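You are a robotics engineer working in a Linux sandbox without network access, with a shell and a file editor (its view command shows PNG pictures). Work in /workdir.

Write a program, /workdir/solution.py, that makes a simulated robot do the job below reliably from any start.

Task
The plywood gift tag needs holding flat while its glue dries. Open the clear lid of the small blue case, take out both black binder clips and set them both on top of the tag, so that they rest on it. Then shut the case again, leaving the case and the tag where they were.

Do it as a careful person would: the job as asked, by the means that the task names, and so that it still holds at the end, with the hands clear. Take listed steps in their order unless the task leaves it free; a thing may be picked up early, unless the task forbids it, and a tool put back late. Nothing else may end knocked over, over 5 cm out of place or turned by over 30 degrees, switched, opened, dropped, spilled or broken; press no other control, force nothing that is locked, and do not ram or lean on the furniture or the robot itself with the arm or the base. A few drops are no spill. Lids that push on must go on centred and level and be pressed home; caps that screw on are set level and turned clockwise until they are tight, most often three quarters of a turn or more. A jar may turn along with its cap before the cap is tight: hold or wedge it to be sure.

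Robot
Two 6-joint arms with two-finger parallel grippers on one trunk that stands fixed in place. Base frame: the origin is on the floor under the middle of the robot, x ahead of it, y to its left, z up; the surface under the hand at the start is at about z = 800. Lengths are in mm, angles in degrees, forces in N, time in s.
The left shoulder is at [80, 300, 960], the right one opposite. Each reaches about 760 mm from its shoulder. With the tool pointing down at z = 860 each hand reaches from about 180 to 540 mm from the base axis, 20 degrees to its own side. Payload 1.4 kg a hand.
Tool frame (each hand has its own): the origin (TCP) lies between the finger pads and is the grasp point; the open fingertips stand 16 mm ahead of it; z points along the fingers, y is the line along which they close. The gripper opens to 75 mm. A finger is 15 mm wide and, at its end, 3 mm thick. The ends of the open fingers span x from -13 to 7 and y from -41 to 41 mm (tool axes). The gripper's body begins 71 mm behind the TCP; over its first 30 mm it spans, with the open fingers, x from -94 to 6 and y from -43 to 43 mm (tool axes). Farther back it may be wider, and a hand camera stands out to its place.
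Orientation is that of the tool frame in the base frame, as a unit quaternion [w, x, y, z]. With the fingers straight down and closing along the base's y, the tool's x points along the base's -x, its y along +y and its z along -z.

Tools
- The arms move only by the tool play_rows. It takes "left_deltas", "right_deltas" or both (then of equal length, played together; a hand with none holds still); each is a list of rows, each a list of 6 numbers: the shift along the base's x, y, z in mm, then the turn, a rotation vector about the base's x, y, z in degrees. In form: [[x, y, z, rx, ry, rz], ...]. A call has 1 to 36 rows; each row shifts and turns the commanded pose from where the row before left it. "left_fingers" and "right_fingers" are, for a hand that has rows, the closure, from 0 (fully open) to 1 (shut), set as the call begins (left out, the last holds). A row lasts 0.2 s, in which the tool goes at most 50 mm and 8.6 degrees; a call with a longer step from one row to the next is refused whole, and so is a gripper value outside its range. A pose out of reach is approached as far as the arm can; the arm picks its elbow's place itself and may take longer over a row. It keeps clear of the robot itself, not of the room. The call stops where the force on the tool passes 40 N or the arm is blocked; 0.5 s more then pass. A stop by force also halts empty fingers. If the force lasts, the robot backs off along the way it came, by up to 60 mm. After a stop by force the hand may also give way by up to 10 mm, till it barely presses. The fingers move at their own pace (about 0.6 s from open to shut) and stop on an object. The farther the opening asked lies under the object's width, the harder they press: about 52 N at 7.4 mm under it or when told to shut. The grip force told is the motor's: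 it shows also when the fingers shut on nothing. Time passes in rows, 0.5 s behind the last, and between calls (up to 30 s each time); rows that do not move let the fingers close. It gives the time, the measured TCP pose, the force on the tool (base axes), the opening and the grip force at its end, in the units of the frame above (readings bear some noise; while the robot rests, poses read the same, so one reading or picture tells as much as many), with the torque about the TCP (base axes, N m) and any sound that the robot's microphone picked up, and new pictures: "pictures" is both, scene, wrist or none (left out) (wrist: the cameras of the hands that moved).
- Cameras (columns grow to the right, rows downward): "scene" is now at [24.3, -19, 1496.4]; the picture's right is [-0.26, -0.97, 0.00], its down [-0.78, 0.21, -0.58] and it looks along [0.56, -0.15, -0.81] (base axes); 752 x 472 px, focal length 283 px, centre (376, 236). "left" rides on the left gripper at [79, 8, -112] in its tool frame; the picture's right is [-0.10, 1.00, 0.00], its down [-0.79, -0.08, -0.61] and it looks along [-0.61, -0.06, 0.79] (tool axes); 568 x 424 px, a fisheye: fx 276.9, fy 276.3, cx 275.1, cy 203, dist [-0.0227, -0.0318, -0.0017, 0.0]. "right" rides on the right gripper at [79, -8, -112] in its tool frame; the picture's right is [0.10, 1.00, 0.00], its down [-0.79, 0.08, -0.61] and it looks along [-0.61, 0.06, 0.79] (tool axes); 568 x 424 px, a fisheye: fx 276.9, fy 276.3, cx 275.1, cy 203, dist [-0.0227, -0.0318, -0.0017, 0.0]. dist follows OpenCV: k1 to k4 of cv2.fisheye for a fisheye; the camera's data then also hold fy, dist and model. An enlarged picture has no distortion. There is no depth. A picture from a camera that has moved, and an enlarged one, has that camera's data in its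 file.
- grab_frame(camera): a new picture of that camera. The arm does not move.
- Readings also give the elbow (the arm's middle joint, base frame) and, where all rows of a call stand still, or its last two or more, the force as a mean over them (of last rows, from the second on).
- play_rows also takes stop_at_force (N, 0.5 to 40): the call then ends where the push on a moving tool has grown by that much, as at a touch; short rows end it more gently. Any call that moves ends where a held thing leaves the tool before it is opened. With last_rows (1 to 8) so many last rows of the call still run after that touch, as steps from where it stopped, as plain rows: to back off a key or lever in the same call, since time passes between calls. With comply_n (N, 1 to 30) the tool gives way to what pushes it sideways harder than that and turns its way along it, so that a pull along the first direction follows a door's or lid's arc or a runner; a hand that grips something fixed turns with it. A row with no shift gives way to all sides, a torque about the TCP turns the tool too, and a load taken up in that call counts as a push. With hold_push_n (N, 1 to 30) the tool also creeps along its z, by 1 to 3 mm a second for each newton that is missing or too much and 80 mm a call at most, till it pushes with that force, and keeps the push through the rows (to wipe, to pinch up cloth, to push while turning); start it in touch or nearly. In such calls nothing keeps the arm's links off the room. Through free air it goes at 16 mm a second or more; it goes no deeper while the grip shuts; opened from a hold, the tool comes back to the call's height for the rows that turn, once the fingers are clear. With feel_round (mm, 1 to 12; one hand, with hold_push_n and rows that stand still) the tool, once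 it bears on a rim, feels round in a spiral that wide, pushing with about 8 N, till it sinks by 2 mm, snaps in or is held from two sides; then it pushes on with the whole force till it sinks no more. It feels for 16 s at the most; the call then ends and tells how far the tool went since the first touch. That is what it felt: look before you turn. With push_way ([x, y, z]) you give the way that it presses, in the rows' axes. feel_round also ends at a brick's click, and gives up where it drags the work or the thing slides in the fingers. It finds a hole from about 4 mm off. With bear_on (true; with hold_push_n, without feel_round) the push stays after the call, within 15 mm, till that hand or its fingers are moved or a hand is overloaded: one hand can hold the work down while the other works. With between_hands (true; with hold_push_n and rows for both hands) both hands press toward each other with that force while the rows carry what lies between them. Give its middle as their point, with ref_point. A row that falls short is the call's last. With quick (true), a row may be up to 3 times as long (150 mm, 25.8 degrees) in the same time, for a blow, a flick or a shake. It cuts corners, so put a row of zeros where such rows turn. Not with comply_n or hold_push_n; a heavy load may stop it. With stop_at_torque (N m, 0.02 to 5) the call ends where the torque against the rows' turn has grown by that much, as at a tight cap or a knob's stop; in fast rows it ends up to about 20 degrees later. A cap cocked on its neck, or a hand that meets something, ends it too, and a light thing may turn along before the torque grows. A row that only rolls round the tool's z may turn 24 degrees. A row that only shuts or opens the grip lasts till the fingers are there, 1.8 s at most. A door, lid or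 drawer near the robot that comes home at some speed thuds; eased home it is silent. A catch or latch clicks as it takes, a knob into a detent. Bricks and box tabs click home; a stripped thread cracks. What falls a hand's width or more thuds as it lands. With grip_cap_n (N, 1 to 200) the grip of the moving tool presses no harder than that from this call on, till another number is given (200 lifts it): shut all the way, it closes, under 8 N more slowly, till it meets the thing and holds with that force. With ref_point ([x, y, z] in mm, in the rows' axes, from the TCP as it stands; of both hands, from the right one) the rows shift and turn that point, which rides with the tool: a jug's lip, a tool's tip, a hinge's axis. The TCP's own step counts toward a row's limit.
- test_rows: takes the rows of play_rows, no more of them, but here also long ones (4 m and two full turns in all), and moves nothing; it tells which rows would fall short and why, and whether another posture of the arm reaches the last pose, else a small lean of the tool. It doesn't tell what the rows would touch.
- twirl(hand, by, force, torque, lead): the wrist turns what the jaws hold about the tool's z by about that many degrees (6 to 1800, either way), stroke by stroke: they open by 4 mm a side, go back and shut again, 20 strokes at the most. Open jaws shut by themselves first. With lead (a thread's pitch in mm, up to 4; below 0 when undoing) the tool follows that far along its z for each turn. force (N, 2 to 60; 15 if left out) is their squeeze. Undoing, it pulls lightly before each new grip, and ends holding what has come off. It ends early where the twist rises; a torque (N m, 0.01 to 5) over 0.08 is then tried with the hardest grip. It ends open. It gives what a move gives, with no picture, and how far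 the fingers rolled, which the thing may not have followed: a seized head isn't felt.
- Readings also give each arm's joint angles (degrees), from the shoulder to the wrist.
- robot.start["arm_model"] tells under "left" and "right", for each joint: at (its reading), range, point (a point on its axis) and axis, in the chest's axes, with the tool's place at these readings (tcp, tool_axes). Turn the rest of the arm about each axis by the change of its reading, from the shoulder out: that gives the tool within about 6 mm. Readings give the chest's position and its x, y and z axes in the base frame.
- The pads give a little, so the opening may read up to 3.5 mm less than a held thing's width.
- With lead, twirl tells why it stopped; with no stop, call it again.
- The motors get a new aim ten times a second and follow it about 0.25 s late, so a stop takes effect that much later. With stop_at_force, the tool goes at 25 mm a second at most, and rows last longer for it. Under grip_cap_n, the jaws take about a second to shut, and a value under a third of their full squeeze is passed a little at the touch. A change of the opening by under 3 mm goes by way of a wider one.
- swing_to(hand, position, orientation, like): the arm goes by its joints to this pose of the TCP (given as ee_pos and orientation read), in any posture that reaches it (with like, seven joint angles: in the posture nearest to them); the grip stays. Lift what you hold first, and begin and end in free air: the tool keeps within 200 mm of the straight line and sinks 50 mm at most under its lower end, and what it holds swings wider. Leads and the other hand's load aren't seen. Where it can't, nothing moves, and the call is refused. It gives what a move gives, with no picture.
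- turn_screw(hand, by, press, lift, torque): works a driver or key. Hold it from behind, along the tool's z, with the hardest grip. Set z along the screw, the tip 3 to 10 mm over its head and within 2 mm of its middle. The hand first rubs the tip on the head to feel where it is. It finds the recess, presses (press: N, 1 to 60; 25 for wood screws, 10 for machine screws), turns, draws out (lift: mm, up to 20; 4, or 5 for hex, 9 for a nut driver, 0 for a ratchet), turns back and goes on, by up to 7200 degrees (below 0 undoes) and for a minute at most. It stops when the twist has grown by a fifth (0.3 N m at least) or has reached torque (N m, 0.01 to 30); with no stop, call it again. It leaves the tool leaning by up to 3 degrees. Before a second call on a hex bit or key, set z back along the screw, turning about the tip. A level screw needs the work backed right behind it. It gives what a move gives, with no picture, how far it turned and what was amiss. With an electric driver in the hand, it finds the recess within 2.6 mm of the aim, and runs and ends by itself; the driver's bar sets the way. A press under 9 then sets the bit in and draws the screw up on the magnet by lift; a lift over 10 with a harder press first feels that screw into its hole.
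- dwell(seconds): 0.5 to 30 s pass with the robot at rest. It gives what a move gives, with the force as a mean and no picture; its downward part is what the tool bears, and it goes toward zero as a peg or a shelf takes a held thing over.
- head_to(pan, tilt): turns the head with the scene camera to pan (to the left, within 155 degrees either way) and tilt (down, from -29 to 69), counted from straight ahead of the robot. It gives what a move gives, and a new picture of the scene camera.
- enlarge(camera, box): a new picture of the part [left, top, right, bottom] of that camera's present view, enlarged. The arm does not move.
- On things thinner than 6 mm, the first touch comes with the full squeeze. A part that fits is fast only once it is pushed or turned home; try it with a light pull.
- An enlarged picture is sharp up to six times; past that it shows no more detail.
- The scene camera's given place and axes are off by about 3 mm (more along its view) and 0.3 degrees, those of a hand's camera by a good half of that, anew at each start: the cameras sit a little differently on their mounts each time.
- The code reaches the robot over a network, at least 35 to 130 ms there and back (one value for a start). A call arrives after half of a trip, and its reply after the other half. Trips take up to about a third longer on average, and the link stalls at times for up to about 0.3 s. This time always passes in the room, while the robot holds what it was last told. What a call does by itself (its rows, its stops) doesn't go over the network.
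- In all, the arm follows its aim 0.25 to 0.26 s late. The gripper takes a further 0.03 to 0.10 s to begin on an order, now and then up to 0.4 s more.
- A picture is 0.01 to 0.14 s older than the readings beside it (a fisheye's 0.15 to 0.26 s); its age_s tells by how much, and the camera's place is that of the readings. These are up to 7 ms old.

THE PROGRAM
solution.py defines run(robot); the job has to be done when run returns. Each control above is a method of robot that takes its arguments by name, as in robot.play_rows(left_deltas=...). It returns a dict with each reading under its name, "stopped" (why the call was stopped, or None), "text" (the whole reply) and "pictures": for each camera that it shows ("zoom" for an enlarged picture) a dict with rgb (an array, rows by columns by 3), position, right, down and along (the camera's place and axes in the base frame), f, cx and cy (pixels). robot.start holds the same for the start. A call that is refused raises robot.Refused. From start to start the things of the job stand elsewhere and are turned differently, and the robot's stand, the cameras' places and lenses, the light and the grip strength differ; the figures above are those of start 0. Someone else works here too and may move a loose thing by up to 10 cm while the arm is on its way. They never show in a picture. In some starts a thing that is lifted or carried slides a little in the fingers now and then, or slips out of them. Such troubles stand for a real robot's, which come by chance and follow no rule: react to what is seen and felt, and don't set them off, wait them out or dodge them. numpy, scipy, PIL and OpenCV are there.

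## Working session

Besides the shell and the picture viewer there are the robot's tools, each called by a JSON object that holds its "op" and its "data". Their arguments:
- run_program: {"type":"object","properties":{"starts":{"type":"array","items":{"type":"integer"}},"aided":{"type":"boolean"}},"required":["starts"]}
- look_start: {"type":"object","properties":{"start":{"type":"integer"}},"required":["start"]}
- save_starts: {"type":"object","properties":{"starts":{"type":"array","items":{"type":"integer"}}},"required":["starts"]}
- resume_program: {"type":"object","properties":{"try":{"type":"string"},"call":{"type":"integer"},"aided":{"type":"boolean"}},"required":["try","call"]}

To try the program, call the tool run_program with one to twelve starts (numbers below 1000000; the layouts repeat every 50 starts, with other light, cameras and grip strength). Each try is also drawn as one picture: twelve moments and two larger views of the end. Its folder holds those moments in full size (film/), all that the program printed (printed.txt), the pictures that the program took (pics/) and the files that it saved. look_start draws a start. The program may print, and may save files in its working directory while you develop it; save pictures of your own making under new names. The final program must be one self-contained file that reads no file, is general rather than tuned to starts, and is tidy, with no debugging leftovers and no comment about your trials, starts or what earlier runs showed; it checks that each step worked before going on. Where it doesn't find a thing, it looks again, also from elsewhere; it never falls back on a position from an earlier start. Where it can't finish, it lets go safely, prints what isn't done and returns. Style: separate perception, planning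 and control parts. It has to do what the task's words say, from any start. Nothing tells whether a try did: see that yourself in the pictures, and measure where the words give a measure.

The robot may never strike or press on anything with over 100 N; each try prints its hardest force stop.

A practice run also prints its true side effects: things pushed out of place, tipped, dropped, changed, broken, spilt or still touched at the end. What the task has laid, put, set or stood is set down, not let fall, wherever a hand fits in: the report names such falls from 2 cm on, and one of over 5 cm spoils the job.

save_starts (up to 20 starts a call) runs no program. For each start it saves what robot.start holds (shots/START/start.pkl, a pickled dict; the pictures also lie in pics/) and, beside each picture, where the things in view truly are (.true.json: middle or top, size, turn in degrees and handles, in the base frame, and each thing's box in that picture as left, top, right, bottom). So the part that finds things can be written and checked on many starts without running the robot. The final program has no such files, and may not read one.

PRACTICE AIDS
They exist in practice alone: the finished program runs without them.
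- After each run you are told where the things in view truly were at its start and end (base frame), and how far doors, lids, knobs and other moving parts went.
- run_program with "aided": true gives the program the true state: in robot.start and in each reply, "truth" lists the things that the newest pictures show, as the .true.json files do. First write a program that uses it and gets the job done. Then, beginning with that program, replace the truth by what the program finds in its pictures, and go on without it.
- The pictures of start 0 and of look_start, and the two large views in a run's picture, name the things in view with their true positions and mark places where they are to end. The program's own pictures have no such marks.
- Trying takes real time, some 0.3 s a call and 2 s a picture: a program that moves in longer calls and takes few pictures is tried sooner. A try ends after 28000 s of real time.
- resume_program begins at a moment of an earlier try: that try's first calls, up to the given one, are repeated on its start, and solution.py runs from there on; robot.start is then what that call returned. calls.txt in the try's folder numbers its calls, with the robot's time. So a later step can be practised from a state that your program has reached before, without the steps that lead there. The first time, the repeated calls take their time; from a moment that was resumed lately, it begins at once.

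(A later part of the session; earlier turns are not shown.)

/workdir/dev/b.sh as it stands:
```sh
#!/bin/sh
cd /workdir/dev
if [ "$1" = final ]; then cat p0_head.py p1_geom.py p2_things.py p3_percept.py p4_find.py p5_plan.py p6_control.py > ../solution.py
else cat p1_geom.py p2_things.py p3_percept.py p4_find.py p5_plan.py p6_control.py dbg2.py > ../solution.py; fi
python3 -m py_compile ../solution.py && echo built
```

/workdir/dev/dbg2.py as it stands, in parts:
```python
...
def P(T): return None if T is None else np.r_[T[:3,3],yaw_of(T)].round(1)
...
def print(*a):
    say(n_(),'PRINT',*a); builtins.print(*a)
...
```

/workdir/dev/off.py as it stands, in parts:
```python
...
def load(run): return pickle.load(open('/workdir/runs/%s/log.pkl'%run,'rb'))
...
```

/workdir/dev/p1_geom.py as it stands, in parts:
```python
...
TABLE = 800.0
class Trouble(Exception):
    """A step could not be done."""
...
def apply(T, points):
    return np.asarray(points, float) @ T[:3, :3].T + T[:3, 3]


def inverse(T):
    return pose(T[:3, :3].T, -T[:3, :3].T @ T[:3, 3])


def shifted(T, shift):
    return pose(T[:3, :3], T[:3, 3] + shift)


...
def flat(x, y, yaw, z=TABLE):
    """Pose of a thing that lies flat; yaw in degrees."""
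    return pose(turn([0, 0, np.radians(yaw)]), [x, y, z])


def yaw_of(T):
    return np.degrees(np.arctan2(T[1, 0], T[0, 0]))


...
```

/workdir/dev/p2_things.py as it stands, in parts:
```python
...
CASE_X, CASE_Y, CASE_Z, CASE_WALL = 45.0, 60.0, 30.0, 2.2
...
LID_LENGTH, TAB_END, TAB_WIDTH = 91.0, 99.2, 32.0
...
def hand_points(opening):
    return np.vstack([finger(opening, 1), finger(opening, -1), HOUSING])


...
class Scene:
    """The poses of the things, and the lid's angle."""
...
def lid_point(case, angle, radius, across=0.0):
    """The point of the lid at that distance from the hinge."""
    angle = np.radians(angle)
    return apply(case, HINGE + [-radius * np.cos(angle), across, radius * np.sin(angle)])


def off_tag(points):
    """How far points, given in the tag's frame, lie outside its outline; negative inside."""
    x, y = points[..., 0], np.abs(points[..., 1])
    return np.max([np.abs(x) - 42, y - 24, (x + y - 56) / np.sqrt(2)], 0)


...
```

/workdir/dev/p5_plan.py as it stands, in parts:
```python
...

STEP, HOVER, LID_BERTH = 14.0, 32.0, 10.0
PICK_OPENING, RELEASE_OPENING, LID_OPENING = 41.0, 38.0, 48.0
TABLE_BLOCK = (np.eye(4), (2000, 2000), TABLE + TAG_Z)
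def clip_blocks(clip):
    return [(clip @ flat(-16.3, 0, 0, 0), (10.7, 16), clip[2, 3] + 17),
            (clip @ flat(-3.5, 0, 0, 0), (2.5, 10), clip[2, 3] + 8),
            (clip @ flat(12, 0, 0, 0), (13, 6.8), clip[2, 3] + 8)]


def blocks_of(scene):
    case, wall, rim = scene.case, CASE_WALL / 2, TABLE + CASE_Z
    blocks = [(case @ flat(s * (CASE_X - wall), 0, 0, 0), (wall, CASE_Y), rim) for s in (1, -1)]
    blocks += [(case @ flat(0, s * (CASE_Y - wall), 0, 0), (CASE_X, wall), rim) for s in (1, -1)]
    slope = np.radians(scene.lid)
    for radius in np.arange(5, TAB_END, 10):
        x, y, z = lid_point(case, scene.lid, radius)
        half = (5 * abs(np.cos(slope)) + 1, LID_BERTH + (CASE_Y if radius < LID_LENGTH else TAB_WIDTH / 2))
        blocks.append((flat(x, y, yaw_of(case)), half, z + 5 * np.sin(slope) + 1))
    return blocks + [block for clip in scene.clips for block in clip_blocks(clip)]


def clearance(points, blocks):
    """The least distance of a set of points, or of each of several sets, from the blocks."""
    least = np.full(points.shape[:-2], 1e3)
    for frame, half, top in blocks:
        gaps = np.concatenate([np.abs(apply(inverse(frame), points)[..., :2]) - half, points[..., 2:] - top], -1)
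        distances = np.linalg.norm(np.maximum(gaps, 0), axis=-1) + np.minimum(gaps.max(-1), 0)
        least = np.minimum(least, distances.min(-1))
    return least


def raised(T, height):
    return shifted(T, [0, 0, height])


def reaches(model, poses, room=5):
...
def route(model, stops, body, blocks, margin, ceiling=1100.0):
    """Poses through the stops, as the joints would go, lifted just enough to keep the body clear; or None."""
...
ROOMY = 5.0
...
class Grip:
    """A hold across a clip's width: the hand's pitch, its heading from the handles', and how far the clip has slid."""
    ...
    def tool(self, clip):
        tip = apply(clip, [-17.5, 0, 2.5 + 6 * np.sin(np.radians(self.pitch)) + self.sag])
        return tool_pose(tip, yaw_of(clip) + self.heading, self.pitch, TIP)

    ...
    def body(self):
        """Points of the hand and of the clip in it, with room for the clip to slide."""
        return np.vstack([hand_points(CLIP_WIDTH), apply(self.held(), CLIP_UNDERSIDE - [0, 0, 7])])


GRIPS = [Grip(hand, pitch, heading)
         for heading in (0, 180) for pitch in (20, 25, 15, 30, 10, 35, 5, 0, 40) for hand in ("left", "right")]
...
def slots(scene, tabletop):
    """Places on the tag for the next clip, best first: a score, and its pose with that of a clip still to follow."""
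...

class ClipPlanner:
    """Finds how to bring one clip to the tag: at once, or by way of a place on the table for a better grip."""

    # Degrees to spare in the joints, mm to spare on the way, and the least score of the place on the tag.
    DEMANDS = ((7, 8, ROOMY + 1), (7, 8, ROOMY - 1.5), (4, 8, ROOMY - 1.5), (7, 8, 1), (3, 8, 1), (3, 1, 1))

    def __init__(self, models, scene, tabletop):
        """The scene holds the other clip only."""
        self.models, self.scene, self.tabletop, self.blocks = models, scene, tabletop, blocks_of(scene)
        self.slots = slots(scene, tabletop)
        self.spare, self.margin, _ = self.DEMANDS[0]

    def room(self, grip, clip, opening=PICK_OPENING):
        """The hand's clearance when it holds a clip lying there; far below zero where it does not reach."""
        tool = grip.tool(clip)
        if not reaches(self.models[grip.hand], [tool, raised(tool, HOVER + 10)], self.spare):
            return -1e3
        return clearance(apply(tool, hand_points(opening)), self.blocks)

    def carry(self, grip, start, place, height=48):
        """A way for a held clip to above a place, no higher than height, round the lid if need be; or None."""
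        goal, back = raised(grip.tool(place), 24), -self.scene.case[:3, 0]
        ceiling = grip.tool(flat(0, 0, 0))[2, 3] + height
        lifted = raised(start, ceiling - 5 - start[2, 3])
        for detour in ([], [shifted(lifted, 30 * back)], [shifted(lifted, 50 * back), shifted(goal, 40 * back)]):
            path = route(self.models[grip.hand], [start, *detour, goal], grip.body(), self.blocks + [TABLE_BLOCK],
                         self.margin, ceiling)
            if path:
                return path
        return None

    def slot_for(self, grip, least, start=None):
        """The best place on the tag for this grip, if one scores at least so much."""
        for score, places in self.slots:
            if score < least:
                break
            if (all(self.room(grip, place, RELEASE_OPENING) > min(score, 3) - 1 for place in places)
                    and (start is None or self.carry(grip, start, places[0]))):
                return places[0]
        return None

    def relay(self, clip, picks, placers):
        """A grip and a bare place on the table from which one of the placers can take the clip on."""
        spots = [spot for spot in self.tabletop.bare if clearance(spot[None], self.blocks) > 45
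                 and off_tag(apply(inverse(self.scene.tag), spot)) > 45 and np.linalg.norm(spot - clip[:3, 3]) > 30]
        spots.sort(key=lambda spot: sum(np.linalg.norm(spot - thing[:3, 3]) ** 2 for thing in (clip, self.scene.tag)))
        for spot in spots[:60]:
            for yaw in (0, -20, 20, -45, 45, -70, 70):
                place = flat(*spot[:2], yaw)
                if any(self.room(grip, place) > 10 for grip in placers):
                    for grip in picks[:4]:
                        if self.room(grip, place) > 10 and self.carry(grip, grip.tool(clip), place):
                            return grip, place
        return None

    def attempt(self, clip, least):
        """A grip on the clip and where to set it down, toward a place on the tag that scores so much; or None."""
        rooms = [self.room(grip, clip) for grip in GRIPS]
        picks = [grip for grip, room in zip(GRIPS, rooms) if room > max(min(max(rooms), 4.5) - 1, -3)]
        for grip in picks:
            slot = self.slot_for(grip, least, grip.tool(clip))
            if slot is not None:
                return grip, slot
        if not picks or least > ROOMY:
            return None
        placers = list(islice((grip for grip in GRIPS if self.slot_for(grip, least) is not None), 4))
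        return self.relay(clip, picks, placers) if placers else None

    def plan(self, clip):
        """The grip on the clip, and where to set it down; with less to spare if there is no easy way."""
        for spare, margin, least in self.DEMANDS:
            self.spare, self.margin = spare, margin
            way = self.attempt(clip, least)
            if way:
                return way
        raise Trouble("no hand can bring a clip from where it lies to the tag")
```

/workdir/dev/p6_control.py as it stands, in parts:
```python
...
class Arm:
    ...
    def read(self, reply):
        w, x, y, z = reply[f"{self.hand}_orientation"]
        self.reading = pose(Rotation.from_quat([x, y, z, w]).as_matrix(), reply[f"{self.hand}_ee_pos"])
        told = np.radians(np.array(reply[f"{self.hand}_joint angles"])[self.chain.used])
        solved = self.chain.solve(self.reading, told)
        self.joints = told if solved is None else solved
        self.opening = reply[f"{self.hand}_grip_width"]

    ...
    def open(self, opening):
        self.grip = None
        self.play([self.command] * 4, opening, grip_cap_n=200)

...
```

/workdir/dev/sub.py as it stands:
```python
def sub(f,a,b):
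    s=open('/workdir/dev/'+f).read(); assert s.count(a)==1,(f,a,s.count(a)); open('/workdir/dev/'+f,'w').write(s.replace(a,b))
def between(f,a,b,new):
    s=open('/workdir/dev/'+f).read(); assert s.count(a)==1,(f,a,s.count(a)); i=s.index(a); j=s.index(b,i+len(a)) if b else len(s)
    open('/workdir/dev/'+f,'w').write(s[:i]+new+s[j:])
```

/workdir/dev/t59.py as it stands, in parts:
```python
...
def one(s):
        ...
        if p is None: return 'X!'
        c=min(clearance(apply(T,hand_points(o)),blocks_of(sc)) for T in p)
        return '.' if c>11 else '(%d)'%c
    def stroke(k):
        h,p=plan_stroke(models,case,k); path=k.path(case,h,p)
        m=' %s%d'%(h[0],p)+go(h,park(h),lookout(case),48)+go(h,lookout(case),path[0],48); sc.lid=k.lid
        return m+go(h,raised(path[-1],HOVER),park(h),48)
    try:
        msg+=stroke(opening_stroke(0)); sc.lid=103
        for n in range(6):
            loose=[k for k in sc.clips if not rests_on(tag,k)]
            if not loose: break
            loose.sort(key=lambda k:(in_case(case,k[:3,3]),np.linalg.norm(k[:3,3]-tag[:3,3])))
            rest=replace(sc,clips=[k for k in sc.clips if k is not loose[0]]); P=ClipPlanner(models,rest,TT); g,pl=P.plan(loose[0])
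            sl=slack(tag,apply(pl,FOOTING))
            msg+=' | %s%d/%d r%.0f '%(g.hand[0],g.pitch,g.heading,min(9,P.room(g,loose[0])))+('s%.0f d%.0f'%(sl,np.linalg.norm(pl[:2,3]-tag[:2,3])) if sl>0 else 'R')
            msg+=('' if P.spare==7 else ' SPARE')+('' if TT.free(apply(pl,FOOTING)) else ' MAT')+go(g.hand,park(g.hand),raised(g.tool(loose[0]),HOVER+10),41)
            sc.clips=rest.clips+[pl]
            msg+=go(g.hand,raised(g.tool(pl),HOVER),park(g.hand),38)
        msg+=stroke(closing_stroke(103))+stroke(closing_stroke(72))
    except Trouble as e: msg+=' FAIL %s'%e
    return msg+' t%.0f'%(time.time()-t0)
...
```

```bash
cd /workdir/dev; cat t60.py; cat off.py; ls ../runs/031_start72 ../runs/031_start72/film; sed -n 40,66p ../runs/031_start72/calls.txt | cut -c1-160
```

```text
exec(open('/workdir/dev/off.py').read())
for run in sys.argv[1:]:
    log=load(run); last=None; print(run)
    for i,(n,k,r) in enumerate(log):
        tr=r.get('truth') or []
        c=[t for t in tr if t['name']=='clip case']; l=[t for t in tr if t['name']=='clip case lid']
        if c:
            now=(c[0]['centre'][:2],c[0]['yaw'],[v for kk,v in l[0].items() if 'turn' in kk or 'angle' in kk or kk=='at'] if l else None,[(t['centre'],t['yaw']) for t in tr if t['name']=='binder clip'])
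            if now!=last: print('  #%d'%i,n,now)
            last=now
# offline helpers
for f in ('p1_geom','p2_things','p3_percept','p4_find','p5_plan'): exec(open('/workdir/dev/'+f+'.py').read())
import pickle,sys,glob,json,time
np.set_printoptions(precision=1,suppress=True,linewidth=200)
def load(run): return pickle.load(open('/workdir/runs/%s/log.pkl'%run,'rb'))
def reading(r,h):
    w,x,y,z=r[h+'_orientation']; return pose(Rotation.from_quat([x,y,z,w]).as_matrix(),r[h+'_ee_pos'])
def draw(im,v,pts,col=(0,255,0),S=1,closed=False):
    p=((v.project(pts)+0.5)*S-0.5)*16; cv2.polylines(im,[p.astype(np.int32)],closed,col,1,cv2.LINE_AA,shift=4)
def bgr(v,S=1,gamma=1): return cv2.resize((255*(v.rgb[...,::-1]/255)**gamma).astype(np.uint8),None,fx=S,fy=S,interpolation=cv2.INTER_CUBIC)
def grid(ims,cols):
    H=max(i.shape[0] for i in ims); W=max(i.shape[1] for i in ims)
    ims=[np.pad(i,((0,H-i.shape[0]),(0,W-i.shape[1]),(0,0))) for i in ims]
    while len(ims)%cols: ims.append(ims[0]*0)
    cv2.imwrite('/workdir/m.png',np.vstack([np.hstack(ims[i:i+cols]) for i in range(0,len(ims),cols)]))

def wire(im,v,fr,T,col=(0,255,0),S=1):
    P=apply(T,fr.points); vis=((v.pose[:3,3]-P)*(fr.normals@T[:3,:3].T)).sum(1)>0
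    for p in v.project(P[vis]): cv2.circle(im,tuple((((p+.5)*S-.5)*16).astype(int)),10,col,-1,cv2.LINE_AA,4)
../runs/031_start72:
calls.txt
film
film.png
log.pkl
notes.pkl
pics
printed.txt
say.txt
solution.py

../runs/031_start72/film:
00_0s.png
01_17s.png
02_33s.png
03_61s.png
04_74s.png
05_100s.png
06_114s.png
07_139s.png
08_157s.png
09_193s.png
10_220s.png
11_253s.png
40 84.5 s play_rows
41 84.7 s enlarge
42 85.8 s enlarge
43 93.9 s play_rows
44 94.0 s grab_frame
45 97.3 s play_rows
46 98.7 s play_rows
47 99.9 s play_rows
48 101.2 s play_rows
49 102.4 s play_rows
50 103.7 s play_rows
51 106.5 s play_rows
52 108.2 s play_rows
53 108.3 s enlarge
54 113.6 s play_rows
55 113.7 s enlarge
56 114.0 s grab_frame
57 116.5 s play_rows
58 117.7 s play_rows
59 119.0 s play_rows
60 120.2 s play_rows
61 121.7 s play_rows
62 123.5 s play_rows
63 131.0 s play_rows
64 131.1 s enlarge
65 132.2 s enlarge
66 139.1 s play_rows
```

View /workdir/runs/031_start72/film.png

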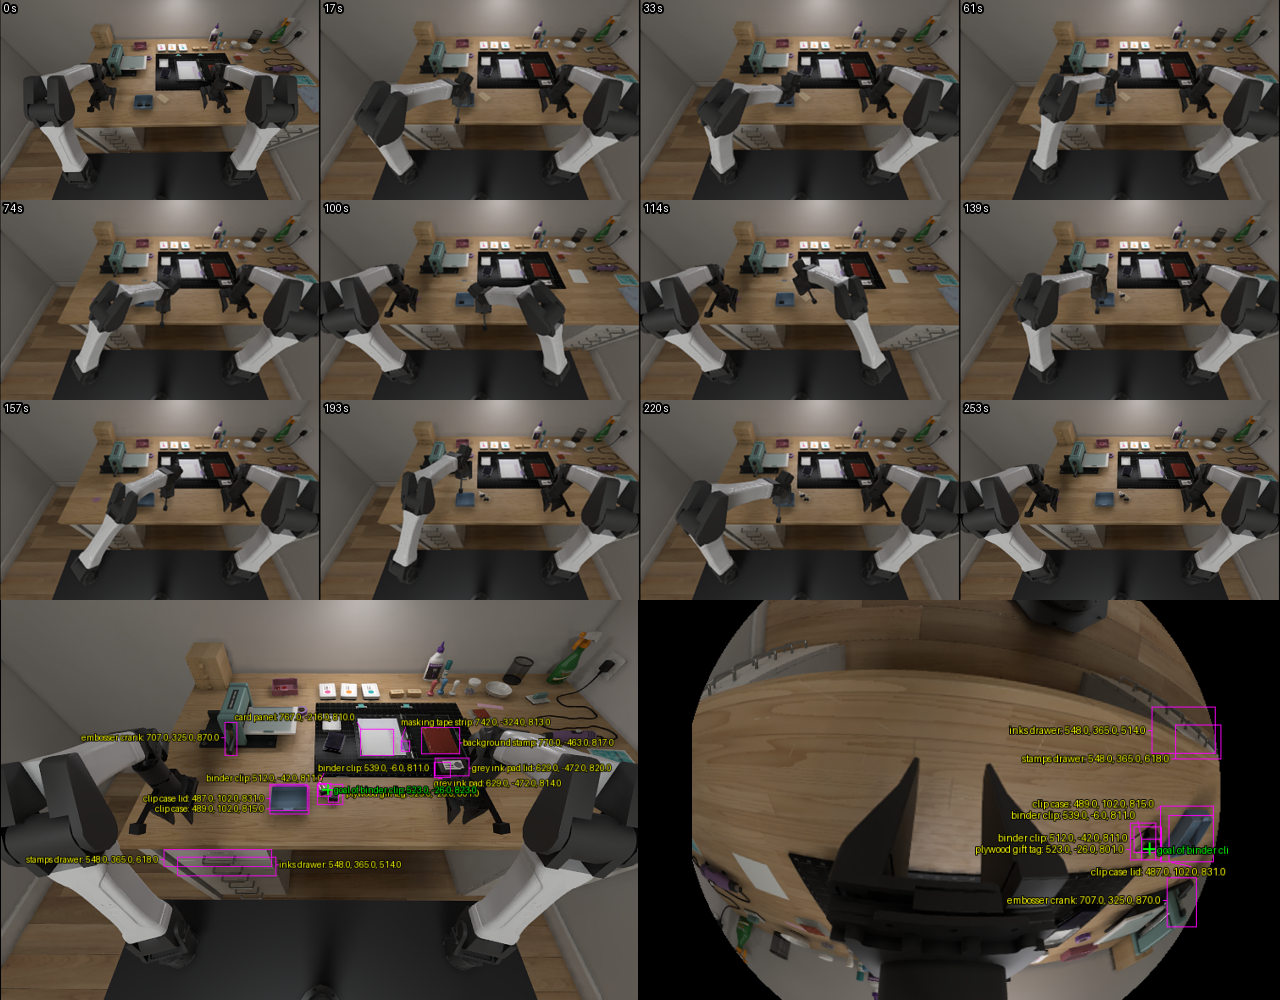

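```bash
cd /workdir/dev; cat > t63.py <<'E'
exec(open('/workdir/dev/off.py').read())
log=load('031_start72')
for i,(n,k,r) in enumerate(log):
    tr=r.get('truth') or []
    l=[t for t in tr if t['name']=='clip case lid']
    if l and 38<i<68: print(i,n,{k:v for k,v in l[0].items() if k not in('name','box')})
case=flat(485.9,94.8,0.1)
def lidpts(a): return np.array([lid_point(case,a,r,y) for r in np.arange(0,92,1.) for y in np.arange(-60,61,2.)]+[lid_point(case,a,r,y) for r in np.arange(91,100,1.) for y in np.arange(-16,17,2.)])
from scipy.spatial import cKDTree
g=Grip('right',25,0)
place=flat(540.3,-11.3,26,803)
for h in (24,2,0,-2):
  for op in (32,38):
    T=raised(g.tool(place),h); P=hand_points(op); W=apply(T,P)
    for a in (105,108,111.5):
        d,j=cKDTree(lidpts(a)).query(W); k=d.argmin()
        print(h,op,a,'%.1f'%d[k],P[k],W[k],lidpts(a)[j[k]],'model %.1f'%clearance(W,blocks_of(Scene(case,a,case,[]))))
E
python3 t63.py | cut -c1-260
```

```text
39 play_rows {'centre': [545.0, 100.0, 877.0], 'handles': [[558.0, 100.0, 925.0]], 'moves': 'turns', 'axis': [-0.01, 1.0, 0.0], 'pivot': [532.0, 100.0, 831.0], 'now': 105.2, 'shut_open': [0.0, 120.0]}
40 play_rows {'centre': [545.0, 100.0, 877.0], 'handles': [[558.0, 100.0, 925.0]], 'moves': 'turns', 'axis': [-0.01, 1.0, 0.0], 'pivot': [532.0, 100.0, 831.0], 'now': 105.2, 'shut_open': [0.0, 120.0]}
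41 enlarge {'centre': [545.0, 100.0, 877.0], 'handles': [[558.0, 100.0, 925.0]], 'moves': 'turns', 'axis': [-0.01, 1.0, 0.0], 'pivot': [532.0, 100.0, 831.0], 'now': 105.2, 'shut_open': [0.0, 120.0]}
42 enlarge {'centre': [545.0, 100.0, 877.0], 'handles': [[558.0, 100.0, 925.0]], 'moves': 'turns', 'axis': [-0.01, 1.0, 0.0], 'pivot': [532.0, 100.0, 831.0], 'now': 105.2, 'shut_open': [0.0, 120.0]}
43 play_rows {'centre': [545.0, 100.0, 877.0], 'handles': [[558.0, 100.0, 925.0]], 'moves': 'turns', 'axis': [-0.01, 1.0, 0.0], 'pivot': [532.0, 100.0, 831.0], 'now': 105.2, 'shut_open': [0.0, 120.0]}
44 grab_frame {'centre': [545.0, 100.0, 877.0], 'handles': [[558.0, 100.0, 925.0]], 'moves': 'turns', 'axis': [-0.01, 1.0, 0.0], 'pivot': [532.0, 100.0, 831.0], 'now': 105.2, 'shut_open': [0.0, 120.0]}
45 play_rows {'centre': [545.0, 100.0, 877.0], 'handles': [[558.0, 100.0, 925.0]], 'moves': 'turns', 'axis': [-0.01, 1.0, 0.0], 'pivot': [532.0, 100.0, 831.0], 'now': 105.2, 'shut_open': [0.0, 120.0]}
46 play_rows {'centre': [545.0, 100.0, 877.0], 'handles': [[558.0, 100.0, 925.0]], 'moves': 'turns', 'axis': [-0.01, 1.0, 0.0], 'pivot': [532.0, 100.0, 831.0], 'now': 105.2, 'shut_open': [0.0, 120.0]}
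47 play_rows {'centre': [545.0, 100.0, 877.0], 'handles': [[558.0, 100.0, 925.0]], 'moves': 'turns', 'axis': [-0.01, 1.0, 0.0], 'pivot': [532.0, 100.0, 831.0], 'now': 105.2, 'shut_open': [0.0, 120.0]}
48 play_rows {'centre': [545.0, 100.0, 877.0], 'handles': [[558.0, 100.0, 925.0]], 'moves': 'turns', 'axis': [-0.01, 1.0, 0.0], 'pivot': [532.0, 100.0, 831.0], 'now': 105.2, 'shut_open': [0.0, 120.0]}
49 play_rows {'centre': [545.0, 100.0, 877.0], 'handles': [[558.0, 100.0, 925.0]], 'moves': 'turns', 'axis': [-0.01, 1.0, 0.0], 'pivot': [532.0, 100.0, 831.0], 'now': 105.2, 'shut_open': [0.0, 120.0]}
50 play_rows {'centre': [545.0, 100.0, 877.0], 'handles': [[558.0, 100.0, 925.0]], 'moves': 'turns', 'axis': [-0.01, 1.0, 0.0], 'pivot': [532.0, 100.0, 831.0], 'now': 105.2, 'shut_open': [0.0, 120.0]}
51 play_rows {'centre': [545.0, 100.0, 877.0], 'handles': [[558.0, 100.0, 925.0]], 'moves': 'turns', 'axis': [-0.01, 1.0, 0.0], 'pivot': [532.0, 100.0, 831.0], 'now': 105.2, 'shut_open': [0.0, 120.0]}
52 play_rows {'centre': [545.0, 100.0, 877.0], 'handles': [[558.0, 100.0, 925.0]], 'moves': 'turns', 'axis': [-0.01, 1.0, 0.0], 'pivot': [532.0, 100.0, 831.0], 'now': 105.2, 'shut_open': [0.0, 120.0]}
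53 enlarge {'centre': [545.0, 100.0, 877.0], 'handles': [[558.0, 100.0, 925.0]], 'moves': 'turns', 'axis': [-0.01, 1.0, 0.0], 'pivot': [532.0, 100.0, 831.0], 'now': 105.2, 'shut_open': [0.0, 120.0]}
54 play_rows {'centre': [545.0, 100.0, 877.0], 'handles': [[558.0, 100.0, 925.0]], 'moves': 'turns', 'axis': [-0.01, 1.0, 0.0], 'pivot': [532.0, 100.0, 831.0], 'now': 105.2, 'shut_open': [0.0, 120.0]}
55 enlarge {'centre': [545.0, 100.0, 877.0], 'handles': [[558.0, 100.0, 925.0]], 'moves': 'turns', 'axis': [-0.01, 1.0, 0.0], 'pivot': [532.0, 100.0, 831.0], 'now': 105.2, 'shut_open': [0.0, 120.0]}
56 grab_frame {'centre': [545.0, 100.0, 877.0], 'handles': [[558.0, 100.0, 925.0]], 'moves': 'turns', 'axis': [-0.01, 1.0, 0.0], 'pivot': [532.0, 100.0, 831.0], 'now': 105.2, 'shut_open': [0.0, 120.0]}
57 play_rows {'centre': [549.0, 100.0, 876.0], 'handles': [[565.0, 100.0, 923.0]], 'moves': 'turns', 'axis': [-0.01, 1.0, 0.0], 'pivot': [532.0, 100.0, 831.0], 'now': 109.2, 'shut_open': [0.0, 120.0]}
58 play_rows {'centre': [549.0, 100.0, 876.0], 'handles': [[565.0, 100.0, 923.0]], 'moves': 'turns', 'axis': [-0.01, 1.0, 0.0], 'pivot': [532.0, 100.0, 831.0], 'now': 109.2, 'shut_open': [0.0, 120.0]}
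59 play_rows {'centre': [549.0, 100.0, 876.0], 'handles': [[565.0, 100.0, 923.0]], 'moves': 'turns', 'axis': [-0.01, 1.0, 0.0], 'pivot': [532.0, 100.0, 831.0], 'now': 109.2, 'shut_open': [0.0, 120.0]}
60 play_rows {'centre': [549.0, 100.0, 876.0], 'handles': [[566.0, 100.0, 922.0]], 'moves': 'turns', 'axis': [-0.01, 1.0, 0.0], 'pivot': [532.0, 100.0, 831.0], 'now': 110.0, 'shut_open': [0.0, 120.0]}
61 play_rows {'centre': [550.0, 100.0, 875.0], 'handles': [[568.0, 100.0, 922.0]], 'moves': 'turns', 'axis': [-0.01, 1.0, 0.0], 'pivot': [532.0, 100.0, 831.0], 'now': 111.2, 'shut_open': [0.0, 120.0]}
62 play_rows {'centre': [550.0, 100.0, 875.0], 'handles': [[568.0, 100.0, 922.0]], 'moves': 'turns', 'axis': [-0.01, 1.0, 0.0], 'pivot': [532.0, 100.0, 831.0], 'now': 111.2, 'shut_open': [0.0, 120.0]}
63 play_rows {'centre': [550.0, 100.0, 875.0], 'handles': [[568.0, 100.0, 922.0]], 'moves': 'turns', 'axis': [-0.01, 1.0, 0.0], 'pivot': [532.0, 100.0, 831.0], 'now': 111.2, 'shut_open': [0.0, 120.0]}
64 enlarge {'centre': [550.0, 100.0, 875.0], 'handles': [[568.0, 100.0, 922.0]], 'moves': 'turns', 'axis': [-0.01, 1.0, 0.0], 'pivot': [532.0, 100.0, 831.0], 'now': 111.2, 'shut_open': [0.0, 120.0]}
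65 enlarge {'centre': [550.0, 100.0, 875.0], 'handles': [[568.0, 100.0, 922.0]], 'moves': 'turns', 'axis': [-0.01, 1.0, 0.0], 'pivot': [532.0, 100.0, 831.0], 'now': 111.2, 'shut_open': [0.0, 120.0]}
66 play_rows {'centre': [550.0, 100.0, 875.0], 'handles': [[568.0, 100.0, 922.0]], 'moves': 'turns', 'axis': [-0.01, 1.0, 0.0], 'pivot': [532.0, 100.0, 831.0], 'now': 111.2, 'shut_open': [0.0, 120.0]}
67 grab_frame {'centre': [550.0, 100.0, 875.0], 'handles': [[568.0, 100.0, 922.0]], 'moves': 'turns', 'axis': [-0.01, 1.0, 0.0], 'pivot': [532.0, 100.0, 831.0], 'now': 111.2, 'shut_open': [0.0, 120.0]}
24 32 105 12.6 [-69.7  34.7 -44. ] [543.4  28.8 915.9] [554.   34.9 913.1] model 7.8
24 32 108 16.6 [-69.7  34.7 -44. ] [543.4  28.8 915.9] [558.   34.9 910.9] model 10.7
24 32 111.5 21.5 [-69.7  34.7 -44. ] [543.4  28.8 915.9] [562.4  34.9 908.2] model 14.2
24 38 105 12.8 [-69.7  37.7 -44. ] [542.   31.5 915.9] [554.   34.9 913.1] model 8.6
24 38 108 17.0 [-69.7  37.7 -44. ] [542.   31.5 915.9] [558.   34.9 910.9] model 11.6
24 38 111.5 22.0 [-56.9  33.4 -32. ] [538.   24.8 899.6] [556.2  34.9 892.4] model 14.4
2 32 105 5.7 [-85.8  40.  -59. ] [548.4  37.2 914.2] [554.   36.9 913.1] model 3.2
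2 32 108 10.1 [-85.8  40.  -59. ] [548.4  37.2 914.2] [558.   36.9 910.9] model 4.9
2 32 111.5 13.9 [-69.7  34.7 -44. ] [543.4  28.8 893.9] [555.1  34.9 889.6] model 7.0
2 38 105 7.0 [-85.8  43.  -59. ] [547.1  39.9 914.2] [553.7  38.9 912.1] model 3.4
2 38 108 10.5 [-69.7  37.7 -44. ] [542.   31.5 893.9] [551.5  34.9 890.9] model 5.4
2 38 111.5 14.1 [-69.7  37.7 -44. ] [542.   31.5 893.9] [554.7  34.9 888.7] model 7.2
0 32 105 5.2 [-85.8  40.  -59. ] [548.4  37.2 912.2] [553.5  36.9 911.2] model 2.0
0 32 108 9.5 [-85.8  40.  -59. ] [548.4  37.2 912.2] [557.3  36.9 909. ] model 4.2
0 32 111.5 13.3 [-69.7  34.7 -44. ] [543.4  28.8 891.9] [554.4  34.9 887.8] model 7.0
0 38 105 6.5 [-85.8  43.  -59. ] [547.1  39.9 912.2] [553.2  38.9 910.2] model 2.7
0 38 108 9.9 [-69.7  37.7 -44. ] [542.   31.5 891.9] [550.9  34.9 889. ] model 5.2
0 38 111.5 13.4 [-69.7  37.7 -44. ] [542.   31.5 891.9] [554.   34.9 886.8] model 7.1
-2 32 105 4.7 [-85.8  40.  -59. ] [548.4  37.2 910.2] [553.   36.9 909.2] model 0.6
-2 32 108 8.9 [-85.8  40.  -59. ] [548.4  37.2 910.2] [556.7  36.9 907.1] model 3.2
-2 32 111.5 12.6 [-69.7  34.7 -44. ] [543.4  28.8 889.9] [553.6  34.9 885.9] model 5.8
-2 38 105 6.0 [-85.8  43.  -59. ] [547.1  39.9 910.2] [552.7  38.9 908.3] model 1.9
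-2 38 108 9.3 [-69.7  37.7 -44. ] [542.   31.5 889.9] [550.2  34.9 887.1] model 4.2
-2 38 111.5 12.7 [-69.7  37.7 -44. ] [542.   31.5 889.9] [553.3  34.9 885. ] model 5.9
```

```bash
cd /workdir/dev; python3 - <<'E'
exec(open('sub.py').read())
sub('p5_plan.py','''        half = (5 * abs(np.cos(slope)) + 1, LID_BERTH + (CASE_Y if radius < LID_LENGTH else TAB_WIDTH / 2))
        blocks.append((flat(x, y, yaw_of(case)), half, z + 5 * np.sin(slope) + 1))
''','''        half = np.array([5 * abs(np.cos(slope)) + 1, CASE_Y if radius < LID_LENGTH else TAB_WIDTH / 2])
        berth = LID_BERTH * min(1, (z - rim) / 40)
        blocks.append((flat(x, y, yaw_of(case)), half + berth, z + 5 * np.sin(slope) + 1))
''')
sub('p5_plan.py','STEP, HOVER, LID_BERTH = 14.0, 32.0, 10.0\n','STEP, HOVER, LID_BERTH = 14.0, 32.0, 14.0\n')
E
sed -i 's/sc.lid=103/sc.lid=107/; s/closing_stroke(103)/closing_stroke(107)/' t35.py t59.py
timeout 560 python3 t35.py 100 | cut -c1-220
```

```text
 0 [438 100] [ 443 -176] l60..(10) | r20/0 r3 s7 d23.. | l20/0 r7 R.. | r20/0 r9 s7 d18.. l30.(7). l30... t8
 1 [538 100] [ 460 -156] l60..(10) | l25/0 r2 R.. | r20/0 r9 s7 d23.. | l20/0 r7 R.. | r20/0 r9 s7 d18.. l50... l35... t10
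 2 [538 150] [ 452 -107] l60..(10) | l20/0 r3 R.. | r20/0 r9 s7 d23.. | l20/0 r7 R.. | r25/0 r9 s7 d16.. l45.(10). l30... t11
 3 [438 100] [479 -23] l60..(10) | l20/0 r3 R.. | l20/0 r9 R.. | l20/0 r9 R.. | l20/0 r9 R.. | l20/0 r9 R.. | l20/0 r9 R.. l30.(7). l30... t48
 4 [538 150] [ 531 -106] l60..(10) | l25/0 r2 R.. | r25/0 r9 s7 d23.. | l20/0 r7 R.. | r30/0 r9 s7 d16.. l45.(10). l30... t11
 5 [538  50] [472 -72] l60..(10) | l25/0 r2 s6 d29.. | l20/0 r7 s7 d23.. l55... l40... t6
 6 [538 100] [416 -90] l60..(10) | l25/0 r2 s5 d27.. | l20/0 r7 s6 d18.. l50... l35... t6
 7 [488  50] [ 511 -111] l60..(10) | r20/0 r3 s7 d23.. | l20/0 r7 R.. | r20/0 r9 s7 d18.. l45.(10). l30... t8
 8 [538 150] [485 -19] l60..(10) | l25/0 r2 s5 d27.. | l20/0 r7 s6 d18.. l45.(10). l30... t5
 9 [488  50] [ 440 -151] l60..(10) | r20/0 r3 s7 d28.. | l20/0 r7 R.. | r20/0 r9 s7 d22.. l45.(10). l30... t9
10 [538  50] [ 582 -125] l60..(10) | r30/0 r1 s7 d29.. | l25/0 r5 R.. | r20/0 r9 s8 d15.. l55... l40... t9
11 [438 100] [ 444 -195] l60..(10) | r20/0 r3 s7 d23.. | l20/0 r7 R.. | r20/0 r9 s7 d18.. l30.(7). l30... t7
12 [438 100] [ 354 -186] l60..(10) | r20/0 r3 s7 d23.. | l25/0 r5 s7 d16.. l30.(7). l30... t5
13 [538 150] [504  -4] l60..(10) | l25/0 r2 s7 d29.. | l20/0 r7 s8 d15.. l45.(10). l30... t5
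14 [538 100] [ 472 -119] l60..(10) | l25/0 r2 R.. | r20/0 r9 s7 d23.. | l25/0 r5 s4 d21.. l50... l35... t7
15 [488  50] [ 465 -182] l60..(10) | r20/0 r3 s7 d23.. | l25/0 r5 R.. | r20/0 r9 s7 d17.. l45.(10). l30... t7
16 [438 150] [ 413 -173] l60..(10) | l20/0 r3 R.. | r20/0 r9 s7 d23.. | l20/0 r7 R.. | r20/0 r9 s7 d25.. l25.(6). l30... t9
17 [488  50] [ 496 -114] l60..(10) | r20/0 r3 s7 d23.. | l20/0 r7 R.. | r20/0 r9 s7 d18.. l45.(10). l30... t8
18 [538 100] [ 470 -125] l60..(10) | l25/0 r2 R.. | r20/0 r9 s7 d23.. | l25/0 r5 s6 d17.. l50... l35... t7
19 [538 100] [590 -53] l60..(10) | l20/0 r3 R.. | r40/0 r9 s6 d30.. | l20/0 r7 R.. | r25/0 r9 s7 d17.. l50... l35... t14
20 [438 100] [364 -92] l60..(10) | r20/0 r3 s7 d23.. | l25/0 r5 s7 d25.. l30.(7). l30... t5
21 [538 100] [573 -59] l60..(10) | l20/0 r3 R.. | r30/0 r9 s6 d31.. | l20/0 r7 R.. | r25/0 r9 s9 d15.. l50... l35... t13
22 [488 100] [523 -26] l60..(10) | l20/0 r3 R.. | r35/0 r9 s5 d27.. | l25/0 r5 s4 d20.. l40.(9). l30... t13
23 [538  50] [ 547 -241] l60..(10) | r30/0 r1 s6 d31.. | l25/0 r5 R.. | r20/0 r9 s8 d16.. l55... l40... t11
24 [538  50] [ 482 -211] l60..(10) | r30/0 r1 s6 d29.. | l25/0 r5 R.. | r20/0 r9 s9 d17.. l55... l40... t10
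25 [488 150] [361 -66] l60..(10) | l20/0 r3 s7 d23.. | l20/0 r7 s7 d17.. l35.(8). l30... t5
26 [488 150] [394 -70] l60..(10) | l20/0 r3 s7 d23.. | l20/0 r7 s7 d18.. l35.(8). l30... t5
27 [438 100] [367 -69] l60..(10) | l20/0 r3 s7 d23.. | l20/0 r7 s7 d25.. l30.(7). l30... t6
28 [488 100] [ 454 -189] l60..(10) | l20/0 r3 R.. | r20/0 r9 s7 d23.. | l20/0 r7 R.. | r20/0 r9 s7 d18.. l40.(9). l30... t10
29 [488 150] [ 392 -101] l60..(10) | l20/0 r3 s7 d23.. | l20/0 r7 s7 d16.. l35.(8). l30... t5
30 [538 150] [ 537 -167] l60..(10) | l25/0 r2 R.. | r30/0 r9 s7 d25.. | l25/0 r5 R.. | r25/0 r9 s7 d20.. l45.(10). l30... t12
31 [438 150] [376 -15] l60..(10) | l20/0 r3 s7 d23.. | l20/0 r7 s7 d17.. l25.(6). l30... t5
32 [488 100] [452 -32] l60..(10) | l20/0 r3 s6 d29.. | l20/0 r7 s9 d14.. l40.(9). l30... t6
33 [488 100] [ 544 -174] l60..(10) | l25/0 r2 R.. | r25/0 r9 s6 d26.. | l20/0 r7 R.. | r20/0 r9 s8 d16.. l40.(9). l30... t13
34 [438 100] [490 -46] l60..(10) | r20/0 r3 s7 d23.. | l20/0 r7 s7 d25.(9) l30.(7). l30... t7
```

```bash
cd /workdir/dev; cp p5_plan.bak p5_plan.py; python3 - <<'E'
exec(open('sub.py').read())
between('p5_plan.py','def blocks_of(scene):','def clearance(','''def lid_blocks(scene):
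    slope, blocks = np.radians(scene.lid), []
    for radius in np.arange(5, TAB_END, 10):
        x, y, z = lid_point(scene.case, scene.lid, radius)
        half = (5 * abs(np.cos(slope)) + 1, CASE_Y if radius < LID_LENGTH else TAB_WIDTH / 2)
        blocks.append((flat(x, y, yaw_of(scene.case)), half, z + 5 * np.sin(slope) + 1))
    return blocks


def blocks_of(scene):
    case, wall, rim = scene.case, CASE_WALL / 2, TABLE + CASE_Z
    blocks = [(case @ flat(s * (CASE_X - wall), 0, 0, 0), (wall, CASE_Y), rim) for s in (1, -1)]
    blocks += [(case @ flat(0, s * (CASE_Y - wall), 0, 0), (CASE_X, wall), rim) for s in (1, -1)]
    return blocks + lid_blocks(scene) + [block for clip in scene.clips for block in clip_blocks(clip)]


''')
between('p5_plan.py','class ClipPlanner:',None,'''class ClipPlanner:
    """Finds how to bring one clip to the tag: at once, or by way of a place on the table for a better grip."""

    # Degrees to spare in the joints; mm to spare on the way, and by the lid at the tag; the place's least score.
    DEMANDS = ((7, 8, 15, ROOMY + 1), (7, 8, 15, ROOMY - 1.5), (4, 8, 8, ROOMY - 1.5),
               (7, 8, 8, 1), (3, 8, 4, 1), (3, 1, 0, 1))

    def __init__(self, models, scene, tabletop):
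        """The scene holds the other clip only."""
        self.models, self.scene, self.tabletop = models, scene, tabletop
        self.blocks, self.lid, self.slots = blocks_of(scene), lid_blocks(scene), slots(scene, tabletop)
        self.spare, self.margin, self.berth, _ = self.DEMANDS[0]

    def room(self, grip, clip, opening=PICK_OPENING, berth=0):
        """The hand's clearance when it holds a clip lying there; far below zero where it does not reach."""
        tool = grip.tool(clip)
        if not reaches(self.models[grip.hand], [tool, raised(tool, HOVER + 10)], self.spare):
            return -1e3
        points = apply(tool, hand_points(opening))
        return min(clearance(points, self.blocks), clearance(points, self.lid) - berth)

    def carry(self, grip, start, place, height=48):
        """A way for a held clip to above a place, no higher than height, round the lid if need be; or None."""
        goal, back = raised(grip.tool(place), 24), -self.scene.case[:3, 0]
        ceiling = grip.tool(flat(0, 0, 0))[2, 3] + height
        lifted = raised(start, ceiling - 5 - start[2, 3])
        for detour in ([], [shifted(lifted, 30 * back)], [shifted(lifted, 50 * back), shifted(goal, 40 * back)]):
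            path = route(self.models[grip.hand], [start, *detour, goal], grip.body(), self.blocks + [TABLE_BLOCK],
                         self.margin, ceiling)
            if path:
                return path
        return None

    def slot_for(self, grip, least, start=None):
        """The best place on the tag that scores at least so much and that this grip can bring a clip to; or None."""
        for score, places in self.slots:
            if score < least:
                break
            if (all(self.room(grip, place, RELEASE_OPENING, self.berth) > min(score, 3) - 1 for place in places)
                    and self.carry(grip, grip.tool(places[0]) if start is None else start, places[0])):
                return places[0]
        return None

    def serves(self, grip, origin, goal):
        """Whether a grip can carry a clip from one place to another."""
        return self.carry(grip, grip.tool(origin), goal) is not None

    def relay(self, clip, picks, placers):
        """A grip and a bare place on the table from which one of the placers can take the clip on to its slot."""
        spots = [spot for spot in self.tabletop.bare if clearance(spot[None], self.blocks) > 45
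                 and off_tag(apply(inverse(self.scene.tag), spot)) > 45 and np.linalg.norm(spot - clip[:3, 3]) > 30]
        spots.sort(key=lambda spot: sum(np.linalg.norm(spot - thing[:3, 3]) ** 2 for thing in (clip, self.scene.tag)))
        for spot in spots[:60]:
            for yaw in (0, -20, 20, -45, 45, -70, 70):
                place = flat(*spot[:2], yaw)
                firsts = [grip for grip in picks[:4] if self.room(grip, place) > 10]
                if firsts and any(self.room(grip, place) > 10 and self.serves(grip, place, slot)
                                  for grip, slot in placers):
                    for grip in firsts:
                        if self.serves(grip, clip, place):
                            return grip, place
        return None

    def attempt(self, clip, least):
        """A grip on the clip and where to set it down, toward a place on the tag that scores so much; or None."""
        rooms = [self.room(grip, clip) for grip in GRIPS]
        picks = [grip for grip, room in zip(GRIPS, rooms) if room > max(min(max(rooms), 4.5) - 1, -3)]
        for grip in picks:
            slot = self.slot_for(grip, least, grip.tool(clip))
            if slot is not None:
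                return grip, slot
        if not picks or least > ROOMY:
            return None
        placers = list(islice(((grip, slot) for grip in GRIPS if (slot := self.slot_for(grip, least)) is not None), 4))
        return self.relay(clip, picks, placers) if placers else None

    def plan(self, clip):
        """The grip on the clip, and where to set it down; with less to spare if there is no easy way."""
        for self.spare, self.margin, self.berth, least in self.DEMANDS:
            way = self.attempt(clip, least)
            if way:
                return way
        raise Trouble("no hand can bring a clip from where it lies to the tag")
''')
sub('p5_plan.py','''        for self.spare, self.margin, self.berth, least in self.DEMANDS:
''','''        for spare, margin, berth, least in self.DEMANDS:
            self.spare, self.margin, self.berth = spare, margin, berth
''')
E
grep -n "ClipPlanner\|\.room(\|\.relay\|\.plan" dbg2.py; sed -i "s/('' if P.spare==7 else ' SPARE')/('' if P.berth==15 else ' BERTH%d'%P.berth)/" t35.py t59.py; python3 --version
timeout 560 python3 t35.py 100 | cut -c1-220
```

```text
52:wrap_(ClipPlanner,'plan',after=lambda r,t,self,clip: say(n_(),'plan %.1fs'%t,r[0],'room %.1f'%self.room(r[0],clip),'to',P(r[1]),'slack %.1f'%slack(self.scene.tag,apply(r[1],FOOTING)),'bare',len(self.tabletop.bare),'spare',self.spare))
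Python 3.13.15
 0 [438 100] [ 443 -176] l60... | r20/0 r3 s7 d23.. | l20/0 r7 R.. | r20/0 r9 s7 d18.. l30... l30... t9
 1 [538 100] [ 460 -156] l60... | l20/0 r3 R.. | r20/0 r9 s7 d23.. | l20/0 r7 R.. | r20/0 r9 s7 d18.. l50... l35... t11
 2 [538 150] [ 452 -107] l60... | l20/0 r3 R.. | r20/0 r9 s7 d23.. | l20/0 r7 R.. | r25/0 r9 s7 d16.. l45... l30... t12
 3 [438 100] [479 -23] l60... | l20/0 r3 R.. | r35/180 r9 s5 d27.. | l20/0 r7 R.. | r35/180 r9 s6 d19.. l30... l30... t23
 4 [538 150] [ 531 -106] l60... | l20/0 r3 R.. | r30/0 r9 s7 d23.. | l20/0 r7 R.. | r30/0 r9 s7 d16.. l45... l30... t12
 5 [538  50] [472 -72] l60... | l25/0 r2 s6 d29.. | l20/0 r7 s7 d23.. l55... l40... t7
 6 [538 100] [416 -90] l60... | l20/0 r3 R.. | r20/0 r9 s7 d23.. | l20/0 r7 s7 d18.. l50... l35... t8
 7 [488  50] [ 511 -111] l60... | r20/0 r3 s7 d23.. | l20/0 r7 R.. | r20/0 r9 s7 d18.. l45... l30... t9
 8 [538 150] [485 -19] l60... | l20/0 r3 R.. | r30/0 r9 s7 d23.. | l20/0 r7 s7 d18.. l45... l30... t8
 9 [488  50] [ 440 -151] l60... | r20/0 r3 s7 d28.. | l20/0 r7 R.. | r20/0 r9 s7 d22.. l45... l30... t10
10 [538  50] [ 582 -125] l60... | r30/0 r1 s7 d29.. | l25/0 r5 R.. | r20/0 r9 s8 d15.. l55... l40... t10
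11 [438 100] [ 444 -195] l60... | r20/0 r3 s7 d23.. | l20/0 r7 R.. | r20/0 r9 s7 d18.. l30... l30... t9
12 [438 100] [ 354 -186] l60... | r20/0 r3 s7 d23.. | l25/0 r5 s7 d16.. l30... l30... t6
13 [538 150] [504  -4] l60... | l20/0 r3 R.. | l30/0 r9 s7 d23.. | l25/0 r5 s7 d27.. l45... l30... t9
14 [538 100] [ 472 -119] l60... | l20/0 r3 R.. | r20/0 r9 s7 d23.. | l25/0 r5 s4 d21.. l50... l35... t9
15 [488  50] [ 465 -182] l60... | r20/0 r3 s7 d23.. | l25/0 r5 R.. | r20/0 r9 s7 d17.. l45... l30... t9
16 [438 150] [ 413 -173] l60... | l20/0 r3 R.. | r20/0 r9 s7 d23.. | l20/0 r7 R.. | r20/0 r9 s7 d25.. l25... l30... t11
17 [488  50] [ 496 -114] l60... | r20/0 r3 s7 d23.. | l20/0 r7 R.. | r20/0 r9 s7 d18.. l45... l30... t9
18 [538 100] [ 470 -125] l60... | l20/0 r3 R.. | r25/0 r9 s7 d23.. | l25/0 r5 s6 d17.. l50... l35... t9
19 [538 100] [590 -53] l60... | l20/0 r3 R.. | r40/0 r9 s6 d30.. | l20/0 r7 R.. | r25/0 r9 s7 d17.. l50... l35... t17
20 [438 100] [364 -92] l60... | r20/0 r3 s7 d23.. | l25/0 r5 s7 d25.. l30... l30... t6
21 [538 100] [573 -59] l60... | l20/0 r3 R.. | r30/0 r9 s6 d31.. | l20/0 r7 R.. | r25/0 r9 s9 d15.. l50... l35... t16
22 [488 100] [523 -26] l60... | l20/0 r3 R.. | r30/0 r9 s5 d27.. | l25/0 r5 s6 d19.. l40... l30... t13
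23 [538  50] [ 547 -241] l60... | r30/0 r1 s6 d31.. | l25/0 r5 R.. | r20/0 r9 s8 d16.. l55... l40... t11
24 [538  50] [ 482 -211] l60... | r30/0 r1 s6 d29.. | l25/0 r5 R.. | r20/0 r9 s9 d17.. l55... l40... t10
25 [488 150] [361 -66] l60... | l20/0 r3 s7 d23.. | l20/0 r7 s7 d17.. l35... l30... t5
26 [488 150] [394 -70] l60... | l20/0 r3 s7 d23.. | l20/0 r7 s7 d18.. l35... l30... t5
27 [438 100] [367 -69] l60... | l20/0 r3 s7 d23.. | l20/0 r7 s7 d25.. l30... l30... t5
28 [488 100] [ 454 -189] l60... | l20/0 r3 R.. | r20/0 r9 s7 d23.. | l20/0 r7 R.. | r20/0 r9 s7 d18.. l40... l30... t11
29 [488 150] [ 392 -101] l60... | l20/0 r3 s7 d23.. | l20/0 r7 s7 d16.. l35... l30... t5
30 [538 150] [ 537 -167] l60... | l20/0 r3 R.. | r20/0 r9 s6 d26.. | l25/0 r5 R.. | r25/0 r9 s8 d16.. l45... l30... t12
31 [438 150] [376 -15] l60... | l20/0 r3 s7 d23.. | l20/0 r7 s7 d17.. l25... l30... t5
32 [488 100] [452 -32] l60... | l20/0 r3 s6 d29.. | l20/0 r7 s9 d14.. l40... l30... t6
33 [488 100] [ 544 -174] l60... | l20/0 r3 R.. | r35/0 r9 s6 d29.. | l25/0 r5 R.. | r20/0 r9 s9 d14.. l40... l30... t13
34 [438 100] [490 -46] l60... | r20/0 r3 s7 d23.. | l20/0 r7 s7 d25.. l30... l30... t6
```

```bash
cd /workdir/dev; sed -i "s/'spare',self.spare))/'spare',self.spare,'berth',self.berth))/" dbg2.py; ./b.sh
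```

```text
built
```

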